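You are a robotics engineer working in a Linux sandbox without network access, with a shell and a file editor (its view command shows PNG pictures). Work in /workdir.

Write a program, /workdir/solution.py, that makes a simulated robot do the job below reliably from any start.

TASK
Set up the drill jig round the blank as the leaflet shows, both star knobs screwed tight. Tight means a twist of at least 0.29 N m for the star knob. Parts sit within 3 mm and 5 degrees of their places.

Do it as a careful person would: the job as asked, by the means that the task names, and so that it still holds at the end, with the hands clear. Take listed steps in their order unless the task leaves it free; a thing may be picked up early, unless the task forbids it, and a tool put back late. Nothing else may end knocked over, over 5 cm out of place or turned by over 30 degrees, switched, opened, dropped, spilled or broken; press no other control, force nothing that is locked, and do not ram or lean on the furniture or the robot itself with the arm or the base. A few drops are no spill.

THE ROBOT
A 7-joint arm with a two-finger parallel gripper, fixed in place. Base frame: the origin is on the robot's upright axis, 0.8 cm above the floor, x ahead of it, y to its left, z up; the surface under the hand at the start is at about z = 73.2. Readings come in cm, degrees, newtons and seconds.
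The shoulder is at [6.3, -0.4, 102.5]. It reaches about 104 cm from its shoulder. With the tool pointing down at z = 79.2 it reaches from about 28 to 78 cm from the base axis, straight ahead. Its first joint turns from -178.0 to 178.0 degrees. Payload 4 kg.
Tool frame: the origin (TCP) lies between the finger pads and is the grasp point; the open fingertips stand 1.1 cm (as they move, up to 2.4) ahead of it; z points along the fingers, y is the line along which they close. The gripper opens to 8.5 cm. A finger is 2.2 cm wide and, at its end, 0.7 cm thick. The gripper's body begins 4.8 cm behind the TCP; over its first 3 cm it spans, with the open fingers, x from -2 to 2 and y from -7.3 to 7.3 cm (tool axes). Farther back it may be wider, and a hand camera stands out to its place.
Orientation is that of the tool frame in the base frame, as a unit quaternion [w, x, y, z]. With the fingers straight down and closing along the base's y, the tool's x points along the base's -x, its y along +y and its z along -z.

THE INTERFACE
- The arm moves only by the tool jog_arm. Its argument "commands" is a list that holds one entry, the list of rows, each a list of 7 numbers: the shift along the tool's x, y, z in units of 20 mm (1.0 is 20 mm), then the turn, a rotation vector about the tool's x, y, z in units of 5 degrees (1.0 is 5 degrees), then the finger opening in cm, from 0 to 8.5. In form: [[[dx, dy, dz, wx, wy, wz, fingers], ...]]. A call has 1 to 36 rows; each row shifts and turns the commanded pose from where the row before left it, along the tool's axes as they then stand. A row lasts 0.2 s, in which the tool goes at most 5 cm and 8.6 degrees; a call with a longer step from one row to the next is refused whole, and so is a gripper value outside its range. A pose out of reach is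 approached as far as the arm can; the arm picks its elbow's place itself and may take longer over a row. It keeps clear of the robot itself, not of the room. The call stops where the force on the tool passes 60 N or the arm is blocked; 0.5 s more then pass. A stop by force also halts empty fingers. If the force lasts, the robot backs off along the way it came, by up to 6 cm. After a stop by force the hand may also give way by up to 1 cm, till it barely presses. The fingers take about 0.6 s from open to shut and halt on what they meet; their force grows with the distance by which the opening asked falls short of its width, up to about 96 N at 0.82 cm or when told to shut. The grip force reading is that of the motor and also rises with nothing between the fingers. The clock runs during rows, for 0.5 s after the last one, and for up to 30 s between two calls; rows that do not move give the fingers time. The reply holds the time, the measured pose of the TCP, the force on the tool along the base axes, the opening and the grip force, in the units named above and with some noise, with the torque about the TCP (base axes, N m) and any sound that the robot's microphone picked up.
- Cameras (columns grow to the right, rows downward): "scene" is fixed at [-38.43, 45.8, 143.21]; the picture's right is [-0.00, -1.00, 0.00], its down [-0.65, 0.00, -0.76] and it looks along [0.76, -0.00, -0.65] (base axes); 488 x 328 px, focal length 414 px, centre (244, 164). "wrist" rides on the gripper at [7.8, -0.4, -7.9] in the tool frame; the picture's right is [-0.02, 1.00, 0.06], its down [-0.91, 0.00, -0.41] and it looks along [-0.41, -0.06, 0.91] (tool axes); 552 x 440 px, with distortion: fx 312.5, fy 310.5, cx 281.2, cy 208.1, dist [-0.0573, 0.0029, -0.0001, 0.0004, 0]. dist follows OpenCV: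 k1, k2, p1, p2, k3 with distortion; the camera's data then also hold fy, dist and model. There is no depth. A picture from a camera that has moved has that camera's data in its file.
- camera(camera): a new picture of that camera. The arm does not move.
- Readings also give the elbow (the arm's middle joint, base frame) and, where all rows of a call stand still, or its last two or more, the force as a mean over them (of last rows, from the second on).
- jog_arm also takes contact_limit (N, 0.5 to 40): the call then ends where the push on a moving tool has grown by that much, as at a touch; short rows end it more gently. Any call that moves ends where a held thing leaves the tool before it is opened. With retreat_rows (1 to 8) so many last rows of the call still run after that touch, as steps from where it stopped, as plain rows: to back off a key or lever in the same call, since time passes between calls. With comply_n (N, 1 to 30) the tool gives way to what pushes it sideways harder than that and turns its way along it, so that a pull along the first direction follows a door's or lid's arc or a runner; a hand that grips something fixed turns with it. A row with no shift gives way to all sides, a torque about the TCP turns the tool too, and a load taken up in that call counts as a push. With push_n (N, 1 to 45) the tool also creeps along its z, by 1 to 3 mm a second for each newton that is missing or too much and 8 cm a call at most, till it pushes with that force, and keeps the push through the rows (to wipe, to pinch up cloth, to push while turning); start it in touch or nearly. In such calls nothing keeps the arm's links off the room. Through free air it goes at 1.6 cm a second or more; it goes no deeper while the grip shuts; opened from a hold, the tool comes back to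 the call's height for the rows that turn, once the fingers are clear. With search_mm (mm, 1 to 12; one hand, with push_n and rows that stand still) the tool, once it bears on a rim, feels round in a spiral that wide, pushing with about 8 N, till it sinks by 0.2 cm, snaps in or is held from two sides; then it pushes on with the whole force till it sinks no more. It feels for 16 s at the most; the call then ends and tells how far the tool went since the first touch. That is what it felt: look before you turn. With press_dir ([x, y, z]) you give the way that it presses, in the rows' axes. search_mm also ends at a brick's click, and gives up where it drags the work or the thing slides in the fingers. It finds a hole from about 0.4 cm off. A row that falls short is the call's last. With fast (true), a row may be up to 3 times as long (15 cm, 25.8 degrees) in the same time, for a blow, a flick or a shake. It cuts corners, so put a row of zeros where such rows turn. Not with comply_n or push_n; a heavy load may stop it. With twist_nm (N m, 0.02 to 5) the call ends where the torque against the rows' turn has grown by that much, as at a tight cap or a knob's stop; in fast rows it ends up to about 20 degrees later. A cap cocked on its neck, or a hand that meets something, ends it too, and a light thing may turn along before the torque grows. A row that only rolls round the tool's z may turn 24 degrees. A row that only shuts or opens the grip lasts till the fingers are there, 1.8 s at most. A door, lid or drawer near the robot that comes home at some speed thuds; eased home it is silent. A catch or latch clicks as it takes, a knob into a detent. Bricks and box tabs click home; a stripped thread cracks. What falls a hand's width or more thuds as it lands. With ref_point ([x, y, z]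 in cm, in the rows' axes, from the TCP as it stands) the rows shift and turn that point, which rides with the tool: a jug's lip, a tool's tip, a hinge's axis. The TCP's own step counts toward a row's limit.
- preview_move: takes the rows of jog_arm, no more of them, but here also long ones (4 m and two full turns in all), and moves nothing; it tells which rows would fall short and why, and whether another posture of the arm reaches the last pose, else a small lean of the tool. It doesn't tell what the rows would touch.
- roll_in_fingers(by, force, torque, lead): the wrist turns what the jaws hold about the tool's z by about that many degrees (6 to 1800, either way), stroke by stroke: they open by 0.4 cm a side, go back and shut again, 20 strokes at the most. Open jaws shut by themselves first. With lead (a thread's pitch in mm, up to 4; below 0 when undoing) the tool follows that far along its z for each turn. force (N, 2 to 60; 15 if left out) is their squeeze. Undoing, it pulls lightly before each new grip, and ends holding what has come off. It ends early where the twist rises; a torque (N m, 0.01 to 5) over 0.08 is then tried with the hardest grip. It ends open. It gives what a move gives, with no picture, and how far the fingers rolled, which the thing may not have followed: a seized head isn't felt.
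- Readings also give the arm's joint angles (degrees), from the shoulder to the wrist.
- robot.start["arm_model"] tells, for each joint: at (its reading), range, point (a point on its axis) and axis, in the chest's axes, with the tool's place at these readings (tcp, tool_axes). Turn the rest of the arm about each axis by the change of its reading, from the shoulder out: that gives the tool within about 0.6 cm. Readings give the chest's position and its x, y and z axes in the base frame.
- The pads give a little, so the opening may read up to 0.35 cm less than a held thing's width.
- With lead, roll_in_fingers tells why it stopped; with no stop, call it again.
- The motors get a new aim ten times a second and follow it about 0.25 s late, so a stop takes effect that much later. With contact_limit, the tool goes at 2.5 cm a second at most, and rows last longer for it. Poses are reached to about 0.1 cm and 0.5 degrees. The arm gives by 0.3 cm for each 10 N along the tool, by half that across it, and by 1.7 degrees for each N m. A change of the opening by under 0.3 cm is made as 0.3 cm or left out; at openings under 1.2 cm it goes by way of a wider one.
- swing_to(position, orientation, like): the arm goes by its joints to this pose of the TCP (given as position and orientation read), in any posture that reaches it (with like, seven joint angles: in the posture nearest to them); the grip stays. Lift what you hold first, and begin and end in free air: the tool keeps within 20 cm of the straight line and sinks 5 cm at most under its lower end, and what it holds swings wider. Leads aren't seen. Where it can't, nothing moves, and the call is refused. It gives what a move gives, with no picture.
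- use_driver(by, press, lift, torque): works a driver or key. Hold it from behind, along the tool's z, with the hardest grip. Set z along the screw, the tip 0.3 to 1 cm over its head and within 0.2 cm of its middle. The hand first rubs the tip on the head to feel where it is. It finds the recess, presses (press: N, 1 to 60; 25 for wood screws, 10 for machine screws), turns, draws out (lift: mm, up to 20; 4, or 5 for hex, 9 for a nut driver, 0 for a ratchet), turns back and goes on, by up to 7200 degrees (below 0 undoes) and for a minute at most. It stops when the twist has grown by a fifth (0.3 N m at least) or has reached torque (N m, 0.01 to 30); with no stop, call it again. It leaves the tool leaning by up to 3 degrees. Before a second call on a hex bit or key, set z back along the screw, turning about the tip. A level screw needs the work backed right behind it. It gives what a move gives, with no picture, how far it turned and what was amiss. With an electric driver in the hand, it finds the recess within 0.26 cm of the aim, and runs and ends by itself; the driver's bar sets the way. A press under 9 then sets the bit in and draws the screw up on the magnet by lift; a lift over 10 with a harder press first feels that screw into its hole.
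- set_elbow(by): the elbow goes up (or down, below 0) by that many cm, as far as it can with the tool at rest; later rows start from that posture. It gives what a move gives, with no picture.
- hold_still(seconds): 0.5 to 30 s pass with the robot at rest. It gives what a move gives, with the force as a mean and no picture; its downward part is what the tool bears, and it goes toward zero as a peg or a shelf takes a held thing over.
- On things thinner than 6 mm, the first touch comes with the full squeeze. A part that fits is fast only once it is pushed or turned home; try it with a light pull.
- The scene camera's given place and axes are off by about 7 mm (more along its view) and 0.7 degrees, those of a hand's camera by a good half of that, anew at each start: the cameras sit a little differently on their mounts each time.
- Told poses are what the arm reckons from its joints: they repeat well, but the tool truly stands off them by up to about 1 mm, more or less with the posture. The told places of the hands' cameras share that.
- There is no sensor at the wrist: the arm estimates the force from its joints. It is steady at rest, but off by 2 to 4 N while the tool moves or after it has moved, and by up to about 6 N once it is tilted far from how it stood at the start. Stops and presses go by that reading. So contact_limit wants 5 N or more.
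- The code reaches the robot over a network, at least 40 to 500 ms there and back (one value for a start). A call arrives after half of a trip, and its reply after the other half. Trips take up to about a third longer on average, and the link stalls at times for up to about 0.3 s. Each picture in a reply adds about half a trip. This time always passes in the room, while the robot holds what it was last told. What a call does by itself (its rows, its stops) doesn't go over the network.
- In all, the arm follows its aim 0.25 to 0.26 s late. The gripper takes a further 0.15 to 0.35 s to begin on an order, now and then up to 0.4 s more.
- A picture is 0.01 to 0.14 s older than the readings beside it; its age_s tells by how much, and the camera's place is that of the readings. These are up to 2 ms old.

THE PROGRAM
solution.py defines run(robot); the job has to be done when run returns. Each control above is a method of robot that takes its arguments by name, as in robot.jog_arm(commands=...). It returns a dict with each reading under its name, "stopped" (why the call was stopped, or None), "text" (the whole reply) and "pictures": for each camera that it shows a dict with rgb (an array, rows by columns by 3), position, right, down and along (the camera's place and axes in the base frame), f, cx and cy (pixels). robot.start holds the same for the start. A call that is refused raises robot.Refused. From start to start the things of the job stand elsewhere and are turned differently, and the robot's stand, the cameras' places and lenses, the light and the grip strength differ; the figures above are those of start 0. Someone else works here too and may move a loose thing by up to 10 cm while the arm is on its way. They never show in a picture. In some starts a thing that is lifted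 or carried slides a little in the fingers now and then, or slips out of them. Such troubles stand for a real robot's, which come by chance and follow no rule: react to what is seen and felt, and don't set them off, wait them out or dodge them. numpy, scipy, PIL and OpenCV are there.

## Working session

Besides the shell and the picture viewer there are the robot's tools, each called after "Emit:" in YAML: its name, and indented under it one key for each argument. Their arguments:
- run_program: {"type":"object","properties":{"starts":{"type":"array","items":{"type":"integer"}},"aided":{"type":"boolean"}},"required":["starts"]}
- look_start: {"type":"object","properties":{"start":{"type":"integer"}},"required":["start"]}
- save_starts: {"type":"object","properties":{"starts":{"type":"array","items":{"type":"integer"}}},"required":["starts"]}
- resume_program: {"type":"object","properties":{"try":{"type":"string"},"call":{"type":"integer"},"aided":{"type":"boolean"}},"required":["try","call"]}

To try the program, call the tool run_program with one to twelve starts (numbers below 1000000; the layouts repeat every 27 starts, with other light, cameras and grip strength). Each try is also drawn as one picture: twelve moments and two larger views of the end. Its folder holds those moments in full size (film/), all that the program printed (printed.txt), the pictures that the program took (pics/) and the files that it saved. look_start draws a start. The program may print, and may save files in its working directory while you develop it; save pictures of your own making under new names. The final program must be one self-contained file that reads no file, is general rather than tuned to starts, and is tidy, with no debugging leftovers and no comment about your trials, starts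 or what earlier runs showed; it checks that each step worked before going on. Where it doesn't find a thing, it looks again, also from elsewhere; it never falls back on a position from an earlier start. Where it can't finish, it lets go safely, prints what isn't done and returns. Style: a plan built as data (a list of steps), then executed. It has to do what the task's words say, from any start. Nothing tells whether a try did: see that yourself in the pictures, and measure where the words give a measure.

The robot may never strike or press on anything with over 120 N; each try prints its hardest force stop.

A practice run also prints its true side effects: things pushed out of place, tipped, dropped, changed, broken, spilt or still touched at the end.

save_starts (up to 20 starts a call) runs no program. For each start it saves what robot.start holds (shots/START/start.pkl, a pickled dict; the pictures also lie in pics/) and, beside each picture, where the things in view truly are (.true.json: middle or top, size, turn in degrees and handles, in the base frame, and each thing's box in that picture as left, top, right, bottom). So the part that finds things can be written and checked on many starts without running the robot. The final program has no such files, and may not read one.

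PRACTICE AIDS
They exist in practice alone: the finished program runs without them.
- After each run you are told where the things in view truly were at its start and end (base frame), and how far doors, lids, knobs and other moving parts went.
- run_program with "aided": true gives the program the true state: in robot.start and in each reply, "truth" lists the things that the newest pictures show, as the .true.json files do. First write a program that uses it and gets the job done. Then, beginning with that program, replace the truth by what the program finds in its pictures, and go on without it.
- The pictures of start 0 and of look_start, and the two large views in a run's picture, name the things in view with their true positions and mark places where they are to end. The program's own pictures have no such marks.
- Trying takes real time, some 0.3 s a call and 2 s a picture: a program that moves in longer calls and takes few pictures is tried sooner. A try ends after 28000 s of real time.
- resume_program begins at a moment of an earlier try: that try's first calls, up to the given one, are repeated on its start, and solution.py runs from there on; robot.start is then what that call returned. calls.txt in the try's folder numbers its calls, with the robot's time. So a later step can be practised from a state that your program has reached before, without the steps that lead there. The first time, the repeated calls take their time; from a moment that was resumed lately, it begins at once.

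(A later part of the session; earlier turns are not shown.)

```bash
cd /workdir; wc -l src/*; cat src/e_job.py
```

```text
  359 src/a_head.py
  537 src/b_vision.py
  202 src/c_arm.py
  236 src/d_bench.py
  458 src/e_job.py
 1792 total
# ---------------------------------------------------------------- the work

def top_grips(part, level):
    """Poses of the tool, with their cost, that take a part from its upper side."""
    kind = part.kind
    if kind.block:
        ways = product((0, 180), (0, -4, 4), (0, 3, -3, 7.5, -7.5) if kind is PLATE else (0, 3, -3), (kind.low,))
    else:
        ways = product(range(0, 360, 6), (0,), (0,), (kind.low, kind.face - .6) if kind is SPACER else (kind.low,))
    for (azimuth, lean, slide, low), tilt in product(ways, range(-16 * bool(part.tip), 53, 4)):
        axes = part.axes @ hand_axes(azimuth, tilt, lean)
        spot = part.world(low * UP - slide * rot_z(azimuth)[:, 0])
        pose = Pose(spot - axes @ [-min(tilt, 15) / 30, 0, tip_reach(part.width)], axes)
        short = max(0, level + .12 - pose.world(hand_skin(part.width))[:, 2].min())
        yield abs(tilt) + 4 * abs(lean) + slide ** 2 + 12 * (low - kind.low), pose.raised(short)


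def side_grips(part, level):
    """Poses of the tool, with their cost, that take a toppled round part by its head or by its two ends."""
    if part.endwise:
        spot = part.at + part.width / 2 * part.axes[:, 2]
        ways = [hand_axes(heading(part.axes[:, 2]) + side, tilt) for side, tilt in product((-90, 90), range(-48, 61, 4))]
    else:
        _, _, foot, top = part.kind.head
        spot = part.world(max((foot + top) / 2, top - 1) * UP)
        ways = [part.axes @ hand_axes(heading(part.axes[2]) + azimuth, tilt)
                for azimuth, tilt in product(range(0, 360, 10), range(24, 337, 4))]
    for axes in ways:
        if axes[2, 2] < -.3 and abs(axes[2, 1]) < .55:
            for depth, side in product((.9, .7, .55, .45, .35, .26), (0, .5, -.5, 1, -1)):
                pose = Pose(spot - axes @ [side * (1.1 - depth), 0, tip_reach(part.width) - depth], axes)
                if min(pose.world(hand_skin(gap))[:, 2].min() for gap in (part.width, part.opening)) > level + .12:
                    yield arccos(-axes[2, 2]) / 3 + 30 * abs(axes[2, 1]) - 15 * depth, pose


class Fitter:
    """Carries out the steps of the plan."""

    def __init__(self, robot):
        self.arm = Arm(robot)
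        self.bench = Bench(self.arm)
        self.tried = []     # the grips that have failed on the present part, counted from its middle

    def best_pose(self, options, part, rise, least, extra=lambda pose: 0):
        """The cheapest of (cost, pose) options round a part, counting the room for the hand; the pose may be None."""
        arm, rated, best = self.arm, [], (np.inf, None)
        points = self.bench.obstacles(part.at, skip=part)
        points = points[points[:, 2] > part.skin()[:, 2].min() + (-.3 if part.tip else max(part.kind.low, 0) + .3)]
        clutter = self.bench.clutter[norm(self.bench.clutter - part.at) < 16]
        clutter = clutter[clutter[:, 2] > self.bench.level + (1 if part.kind.block else .6)]
        for cost, pose in options:
            gap = hand_gaps(pose, points, part.opening, part.width).min(initial=9) if arm.reaches(pose, rise) else -9
            if gap > least:
                hits = np.sum(hand_gaps(pose, clutter, part.opening) < .3)
                crowding = 25 * max(0, .9 - gap) ** 2 + 300 * max(0, -gap)
                crowding += 1.2 * np.sqrt(hits) + .3 * hits * bool(part.tip or self.tried)
                rated.append((cost + crowding + abs(arm.twist(pose)) / 30, pose))
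        for cost, pose in sorted(rated, key=lambda option: option[0]):
            if cost < best[0]:
                best = min(best, (cost + extra(pose), pose), key=lambda option: option[0])
        return best

    def placing(self, held, target, rise, extra=lambda pose: 0):
        """The best pose of the tool that holds a part at a target, turned round the upright as its shape allows."""
        options = []
        for spin in range(0, 360, 180 if held.kind.block else 12):
            axes = rot_z(spin) @ target.axes @ held.axes.T
            options.append((0, Pose(target.middle - axes @ held.middle, axes)))
        return self.best_pose(options, target, rise, .1, extra)[1]

    def fits_in(self, held, step):
        """Whether a part held this way can go straight to its seat."""
        most = 9 if step.screw else 34 if held.kind.block else 18
        return 180 - held.tip < most and self.placing(held, self.bench.seat(step), step.clear * held.scale) is not None

    @staticmethod
    def resting(held):
        """The attitude in which a held part can be put on the table: upright, else lying, else on its head; or None."""
        sideways = turn([0, 90, 0]) @ rot_z(-heading(held.axes[2]))
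        for axes in [np.eye(3)] if held.kind.block else [np.eye(3), sideways, np.diag([1., -1, -1])]:
            up = axes[2] @ held.axes.T
            fall = .7 if held.kind is WASHER or axes is sideways else -.05
            if min(held.skin() @ up) < min(hand_skin(held.width) @ up) + fall and up[2] < -.35:
                return axes
        return None

    def choose_grip(self, part, step, room):
        """The grip on a loose part that needs the fewest changes on the way to its seat; None if none has that room."""
        def repeats(pose):
            return sum((pose.axes[:, 1] @ old.axes[:, 1]) ** 4 for old in self.tried
                       if not part.kind.block or norm(pose.backed(-2).at - part.middle - old.backed(-2).at) < 2)

        def detour(pose):
            held = pose.take(part)
            if self.fits_in(held, step):
                return 0
            axes = self.resting(held)
            if axes is None:
                return np.inf
            return 80 - 60 * axes[2, 2] + .7 * max(0, arccos(-axes[2] @ held.axes[2]) - 45)

        grips = top_grips if part.tip < 40 or part.kind.block else side_grips
        ends = (False, True) if grips is side_grips and 50 < part.tip < 130 else (False,)
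        options = []
        for part.play, part.endwise in product((1.3, .7), ends):
            ways = ((cost + 40 * repeats(pose), pose) for cost, pose in grips(part, self.bench.level))
            cost, pose = self.best_pose(ways, part, 3, room, detour)
            options.append((cost - 30 * part.play + 40 * part.endwise, pose, part.play, part.endwise))
        _, pose, part.play, part.endwise = min(options, key=lambda option: option[0])
        return pose

    def drag(self, part):
        """Slide a hemmed-in part away from its neighbours, with the shut fingertips on its top."""
        def crowding(shift):
            known, other = ((2.5 - part.distance(points - shift)).clip(0)
                            for points in (bench.obstacles(top), bench.clutter))
            brink = max(0, 4 - bench.table.margin(top + shift))
            return 20 * known.max(initial=0) + np.sqrt(norm(other)) + 30 * brink + norm(top + shift - arm.shoulder) / 5

        arm, bench, top = self.arm, self.bench, np.array([*part.middle[:2], part.skin()[:, 2].max()])
        bench.loose.remove(part)
        shift = min((rot_z(angle) @ [2.8, 0, 0] for angle in range(0, 360, 15)), key=crowding)
        ways = [(tilt, Pose(top, hand_axes(azimuth, tilt)).backed(tip_reach(0)))
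                for azimuth, tilt in product(range(0, 360, 15), range(0, 41, 5))]
        _, pose = self.best_pose(ways, replace(part, play=-part.width), 3, 0)
        if not pose:
            raise Trouble(f"the {part.kind.name} cannot be reached")
        arm.fingers = 0
        bench.travel(pose.raised(3))
        arm.lower(pose.at[2] - top[2] + part.middle[2], 8)
        arm.push(25, np.outer([0] * 6 + [1] * 8, [*shift @ arm.pose.axes / 16, 0, 0, 0]))
        arm.rise(4, stride=4.5)
        bench.loose.append(bench.inspect(replace(part, at=part.at + shift)))

    def pick(self, part, pose):
        """Look at a loose part once more and take it."""
        arm, bench = self.arm, self.bench
        arm.fingers = WIDE if part.kind.block else part.opening + 1
        bench.travel(arm.within_reach(pose.raised(4.5)))
        seen = bench.refind(part, arm.look())
        bench.loose.remove(part)
        if not seen:
            raise Trouble(f"the {part.kind.name} is not where it was")
        change = rot_z(wrap(seen.yaw - part.yaw, 180) if part.kind.block else 0)
        pose = Pose(seen.at + change @ (pose.at - part.at), change @ pose.axes)
        arm.fingers = seen.opening
        self.tried.append(Pose(pose.at - seen.middle, pose.axes))
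        arm.touches(pose.raised(3), 12, stride=.4)
        if arm.touches(pose, 12, stride=.4) and arm.pose.at[2] > pose.at[2] + .3:
            raise Trouble(f"the fingers met something on their way to the {part.kind.name}")
        self.close_on(seen)
        self.tried.clear()

    def close_on(self, part):
        """Shut the fingers, which centre the part and square it to the pads."""
        arm = self.arm
        arm.grip(0)
        if not -.45 < arm.opening - part.width < .3:
            raise Trouble(f"the fingers missed the {part.kind.name}")
        held = arm.pose.take(part)
        _, breadth, axis = held.axes.T
        across = breadth if part.kind.block else axis if part.endwise else [0, 1, 0] - axis[1] * axis
        square = np.degrees(np.cross(across * np.sign(across[1]) / norm(across), [0, 1, 0]))
        arm.held = held.posed(held.middle * [1, 0, 1], turn(square) @ held.axes)

    def set_down(self):
        """Put the held part on a free spot: upright if the grip allows, else lying square to the robot."""
        def blocked(points):
            return np.any(relief(points) > np.maximum(points[:, 2] - .3, bench.level))

        def awkwardness(pose):
            if blocked(pose.world(np.vstack([hand_skin(held.opening), held.skin()]))):
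                return np.inf
            if target.tip != 90 or not choosy:
                return 0
            regrip = Pose(target.middle, hand_axes(heading(-pose.carry(held).axes[:, 2]), 52)).backed(2.4)
            askew = abs(abs(arm.twist(regrip)) - 70)
            easy = askew < 30 and arm.reaches(regrip, 3) and not blocked(regrip.world(hand_skin(held.opening)))
            return askew if easy else np.inf

        arm, bench, held = self.arm, self.bench, self.arm.held
        axes, relief = self.resting(held), bench.relief(.5)
        for choosy, spot in product((True, False), bench.free_spots(held.size)):
            target = held.posed(spot, np.eye(3) if axes is None else axes)
            if held.kind.block:
                target = held.posed(spot, rot_z(arm.bearing(spot)))
            target.at[2] += bench.level - target.skin()[:, 2].min()
            pose = self.placing(held, target, 3, awkwardness)
            if pose:
                break
        else:
            raise Trouble(f"there is no free spot for the {held.kind.name}")
        bench.carry(pose.raised(1))
        arm.lower(pose.at[2] - .3, 6, stride=.1)
        arm.release()
        arm.rise(4, stride=1)
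        part = bench.inspect(pose.carry(held)) if target.tip else pose.carry(held)
        if part.kind is PIN and part.axes[:, 2] @ pose.carry(held).axes[:, 2] < -.5:
            part = part.flipped()
        if part.match > .45 or not target.tip:
            bench.loose.append(part)

    def see_held(self, view):
        """Find how the part sits in the fingers and tell whether it was seen. Only a large one shows a slide downward."""
        held = view.tool.carry(self.arm.held)
        block, lobes = held.kind.block, held.kind.lobes
        slack = [.5, .06, .4, .3, 4, .7] if block else [.4, .05, 0, 0, 0, 4 * bool(lobes)]
        tries = [fit(replace(held, at=held.at + view.tool.axes @ [x, 0, z]), [view], slack,
                     (12, 7, 4, 2) if block else (8, 5, 3, 2), frame=view.tool.axes)
                 for x in (0, -.45, .45) for z in ((0, .4, .8) if block else (0,))]
        best = max(tries, key=lambda body: body.match - norm(body.at - held.at) / 10)
        if best.match > .35:
            self.arm.held = view.tool.take(best)
        return best.match > .35

    def aligned(self, target):
        """The nearest pose of the tool with the held part upright in a target's place."""
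        held = self.arm.pose.carry(self.arm.held)
        lean = np.degrees(np.cross(held.axes[:, 2], UP))
        change = turn(lean * (norm(lean) > (0 if held.kind.block else 2)))
        if held.kind.block:
            change = rot_z(wrap(target.yaw - held.yaw, 180)) @ change
        return Pose(target.at + change @ (self.arm.pose.at - held.at), change @ self.arm.pose.axes)

    def insert(self, step):
        """Bring the held part over its seat, feel it in and push it home."""
        arm, bench = self.arm, self.bench
        entry, clear = step.entry * bench.base.scale, step.clear * bench.base.scale
        for attempt in range(5):
            pose = self.placing(arm.held, bench.seat(step), clear,
                                lambda pose: step.screw * max(0, 35 - arm.twist(pose)) / 10)
            if not pose:
                raise Trouble(f"the {step.kind.name} cannot be put in as it is held")
            (arm.move if attempt else bench.carry)(pose.raised(clear))
            view = arm.look()
            if not self.see_held(view) and attempt > 1:
                break
            bench.track_jig(view, step)
            goal = self.aligned(bench.seat(step))
            home, rim = goal.at[2], goal.at[2] + entry
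            arm.move(goal.raised(clear - .2), stride=1)
            arm.lower(rim - min(entry, 1.2), 8)
            if arm.pose.at[2] > rim + .25 and not step.kind.block and not attempt:
                arm.held.at += (arm.pose.at[2] - rim) * UP
            elif step.screw:
                if self.start_thread():
                    return
            else:
                if step.press_fit:
                    arm.bear_down(rim - .4, 24)
                if arm.pose.at[2] > rim - .28:
                    arm.push(10, np.zeros((4, 6)), search_mm=3 + attempt)
                if arm.pose.at[2] < rim - (.05 if attempt > 1 else .2):
                    arm.lower(home - 1, 12)
                    if step.press_fit or arm.pose.at[2] > home + .3:
                        arm.bear_down(home, 42 if step.press_fit else 18 + 4 * attempt)
                if arm.pose.at[2] < (rim - .3 if step.press_fit else home + max(.55, entry / 3)):
                    return
            arm.rise(home + clear - arm.pose.at[2], stride=.6)
        raise Trouble(f"the {step.kind.name} does not go in")

    def start_thread(self):
        """Turn the held knob onto its stud; tell whether it then resists a light pull."""
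        arm = self.arm
        arm.push(8, np.tile([0, 0, 0, 0, 0, min(2, (arm.joints[6] + 165) / 100)], (20, 1)))
        height = arm.pose.at[2]
        arm.rise(.1)
        arm.touches(arm.pose.raised(1.1), 5, stride=.06)
        return arm.pose.at[2] < height + .15

    def tighten(self, step, snug):
        """Screw the knob down its stud unless it may be snug already, then wrench it tight."""
        arm, twists = self.arm, []
        for _ in range(40):
            self.straddle(step, snug)
            if snug:
                twist, dragged = self.wrench(step)
                twists.append(twist)
                doubt = DOUBT / 3 if dragged else DOUBT
                if any(min(twists[-count:]) > TIGHT + doubt / count for count in range(1, len(twists) + 1)):
                    return
                snug = dragged or twist > TIGHT
            else:
                snug = bool(arm.note(arm.robot.roll_in_fingers(by=1080, force=20, torque=SNUG, lead=PITCH))["stopped"])
        raise Trouble("the star knob does not get tight")

    def straddle(self, step, watch):
        """Centre the open fingers on the knob as the jig now stands; to watch the jig, with the camera beside it."""
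        arm, seat = self.arm, self.bench.seat(step)
        arm.fingers = seat.opening
        arm.move(arm.plumb(seat.top + 4 * UP, 2), stride=4.5)
        if watch:
            arm.move(Pose(arm.pose.at, arm.pose.axes @ rot_z(arm.twist(arm.pose) - 25)))
        self.bench.track_jig(arm.look(), step)
        seat = self.bench.seat(step)
        ahead = tip_reach(seat.width) - 1.15 * seat.scale
        arm.move(arm.plumb(seat.top + 3 * UP, ahead))
        arm.touches(arm.plumb(seat.top, ahead), 12, stride=.5)

    def wrench(self, step):
        """Turn a knob by small steps, bearing on it to hold the jig. Tell the twist and whether the jig turned along."""
        arm, bench, knob = self.arm, self.bench, self.bench.seat(step)
        if abs(wrap(bench.base.yaw - bench.first_yaw)) > 21:
            raise Trouble("the jig has turned too far to tighten the star knob")
        notch, moments, twists = np.outer([1, 0, 0], [0, 0, 0, 0, 0, .4]), [], []
        idle = np.mean([arm.jog(notch)["moment"][2] for _ in range(4)])
        squeeze, height = arm.grip(0), arm.pose.at[2]
        if abs(arm.opening - knob.width) > .38:
            raise Trouble("the fingers missed the star knob")
        if squeeze > STEADY:
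            squeeze = arm.grip(knob.width - .92 * STEADY / squeeze)
        force = float(np.clip(squeeze - 20, 12, 30))
        arm.push(force, np.zeros((6, 6)))
        yaw = bench.see_jig(arm.look(), step).yaw
        for count in range(1, 19):
            moments.append(arm.push(force, notch)["moment"][2] - idle)
            twists.append(sum(moments[-4:]) / 4)
            dragged = wrap(yaw - bench.see_jig(arm.look(), step).yaw) > 3
            slack = count > 7 and twists[-1] < TIGHT / 2
            if dragged or slack or twists[-1] > TIGHT + 1.35 * DOUBT or arm.pose.at[2] < height - 1:
                break
        arm.release()
        arm.move(arm.plumb(arm.pose.at + 3 * UP, 0))
        return max(*twists, dragged * np.mean(moments[-2:])), dragged

    def press(self, step):
        """Press a part home with the fingertips flat on its face; tell how high it then stands over its seat."""
        arm, seat = self.arm, self.bench.seat(step)
        opening = {PIN: 1.1, SPACER: 1.4, WASHER: 1.4}.get(step.kind, 0) * seat.scale
        pose = arm.plumb(seat.top, tip_reach(opening))
        for clear in (.75, 1.3, step.entry + .5):
            arm.move(pose.raised(clear), stride=1)
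            arm.grip(opening)
            if arm.opening < opening + .3:
                break
            arm.grip(seat.opening)
        arm.lower(pose.at[2] - .8, 8)
        arm.bear_down(pose.at[2] - .35, 44)
        height = arm.pose.at[2] - pose.at[2]
        if step.kind is PIN:
            self.check_tip(seat)
        arm.grip(seat.opening)
        return height

    def check_tip(self, pin):
        """Feel that a pin's thin end is the upper one."""
        self.arm.grip(0)
        if .87 < self.arm.opening / pin.scale < 1.2:
            self.arm.grip(pin.opening)
            self.bench.loose.append(pin.flipped())
            raise Trouble("the locating pin is upside down")

    def proud(self, step):
        """Rise, and tell how high a part stands over its seat."""
        self.arm.rise(max(step.entry, 2) + 2)
        view = self.arm.look()
        self.bench.track_jig(view, step)
        seat = self.bench.seat(step)
        tries = [fit(replace(seat, at=seat.at + height * UP, axes=rot_z(seat.yaw + spin)), [view],
                     [.04, .04, .4, 0, 0, 10 if seat.kind.lobes else .3], (6, 4, 2), self.bench.jig())
                 for height in np.arange(0, min(step.entry, 2) + .1, .3)
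                 for spin in range(0, 60 if seat.kind.lobes else 1, 15)]
        best = max(tries, key=lambda body: body.match)
        if best.match < .45 or norm((best.at - seat.at)[:2]) > .3:
            raise Trouble(f"the {step.kind.name} is not in its seat")
        return best.at[2] - seat.at[2]

    def on_seat(self, part, step):
        """Whether a loose part happens to stand in a step's seat, or right over it."""
        seat = self.bench.seat(step)
        askew = max(part.tip, abs(wrap(part.yaw - seat.yaw, 180))) > 3 if part.kind.block else part.tip > 18
        return part.kind is step.kind and not askew and norm((part.middle - seat.at)[:2]) < .35

    def hover(self, step):
        """Bring the open fingers over a seat."""
        seat = self.bench.seat(step)
        _, pose = self.best_pose(top_grips(seat, self.bench.level), seat, 1, -.3)
        if not pose:
            raise Trouble(f"the seat of the {step.kind.name} cannot be reached")
        self.arm.fingers = seat.opening
        self.bench.travel(pose.raised(1))

    def fetch(self, step):
        """Get a part for a step into a grip that suits its seat, or else hover over the one that is there."""
        arm, bench, dragged = self.arm, self.bench, False
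        for _ in range(7):
            parts = [body for body in bench.loose if body.kind is step.kind
                     and not any(self.on_seat(body, other) for other in PLAN if other is not step)]
            if not parts:
                raise Trouble(f"no {step.kind.name} is in sight")
            part = min(parts, key=lambda body: (not self.on_seat(body, step), not body.tip, bench.base.distance(body.at)))
            if self.on_seat(part, step):
                bench.loose.remove(part)
                self.hover(step)
                return
            pose = self.choose_grip(part, step, 0 if part.kind.block and not dragged else -.8)
            if not dragged and (not pose or len(self.tried) > 1):
                dragged = True
                self.drag(part)
            elif pose:
                self.pick(part, pose)
                if self.fits_in(arm.held, step):
                    return
                self.set_down()
            else:
                break
        raise Trouble(f"no grip suits the {step.kind.name}")

    def attempt(self, step):
        """Put a part in, and check its height by sight or, where that leaves a doubt, by touch."""
        self.fetch(step)
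        was_in = not self.arm.held
        if not was_in:
            self.insert(step)
            self.arm.release()
        for again in range(3):
            if step.screw:
                self.tighten(step, snug=was_in or again > 0)
            height = self.press(step) if step.press_fit or (again and not step.screw) else self.proud(step)
            if -.3 < height < (.48 if step.screw else .2):
                return
        raise Trouble(f"the {step.kind.name} is {height:+.1f} cm off its height")

    def let_go(self):
        """Put down whatever is held and lift the open hand clear."""
        arm = self.arm
        for _ in range(2):
            with suppress(Trouble, arm.robot.Refused):
                if arm.held:
                    self.set_down()
        with suppress(Trouble, arm.robot.Refused):
            if arm.fingers < max(arm.opening - .25, .1):
                arm.release()
            arm.rise(max(0, self.bench.level + 18 - arm.pose.at[2]), stride=2)

    def carry_out(self, step):
        """Do a step; after a trouble, look the table over and try again."""
        for again in range(8):
            try:
                if again or not self.bench.table:
                    self.bench.survey()
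                self.attempt(step)
                self.bench.done.append(step)
                return True
            except (Trouble, self.arm.robot.Refused) as trouble:
                print(f"Picture {step.panel} of the leaflet: {trouble}.")
                self.let_go()
        return False


def run(robot):
    fitter = Fitter(robot)
    for step in PLAN:
        if not fitter.carry_out(step):
            print("Stopped. Not fitted:", ", ".join(left.kind.name for left in PLAN[PLAN.index(step):]))
            return
    fitter.let_go()
    print("The jig is set up and both knobs are tight.")
```

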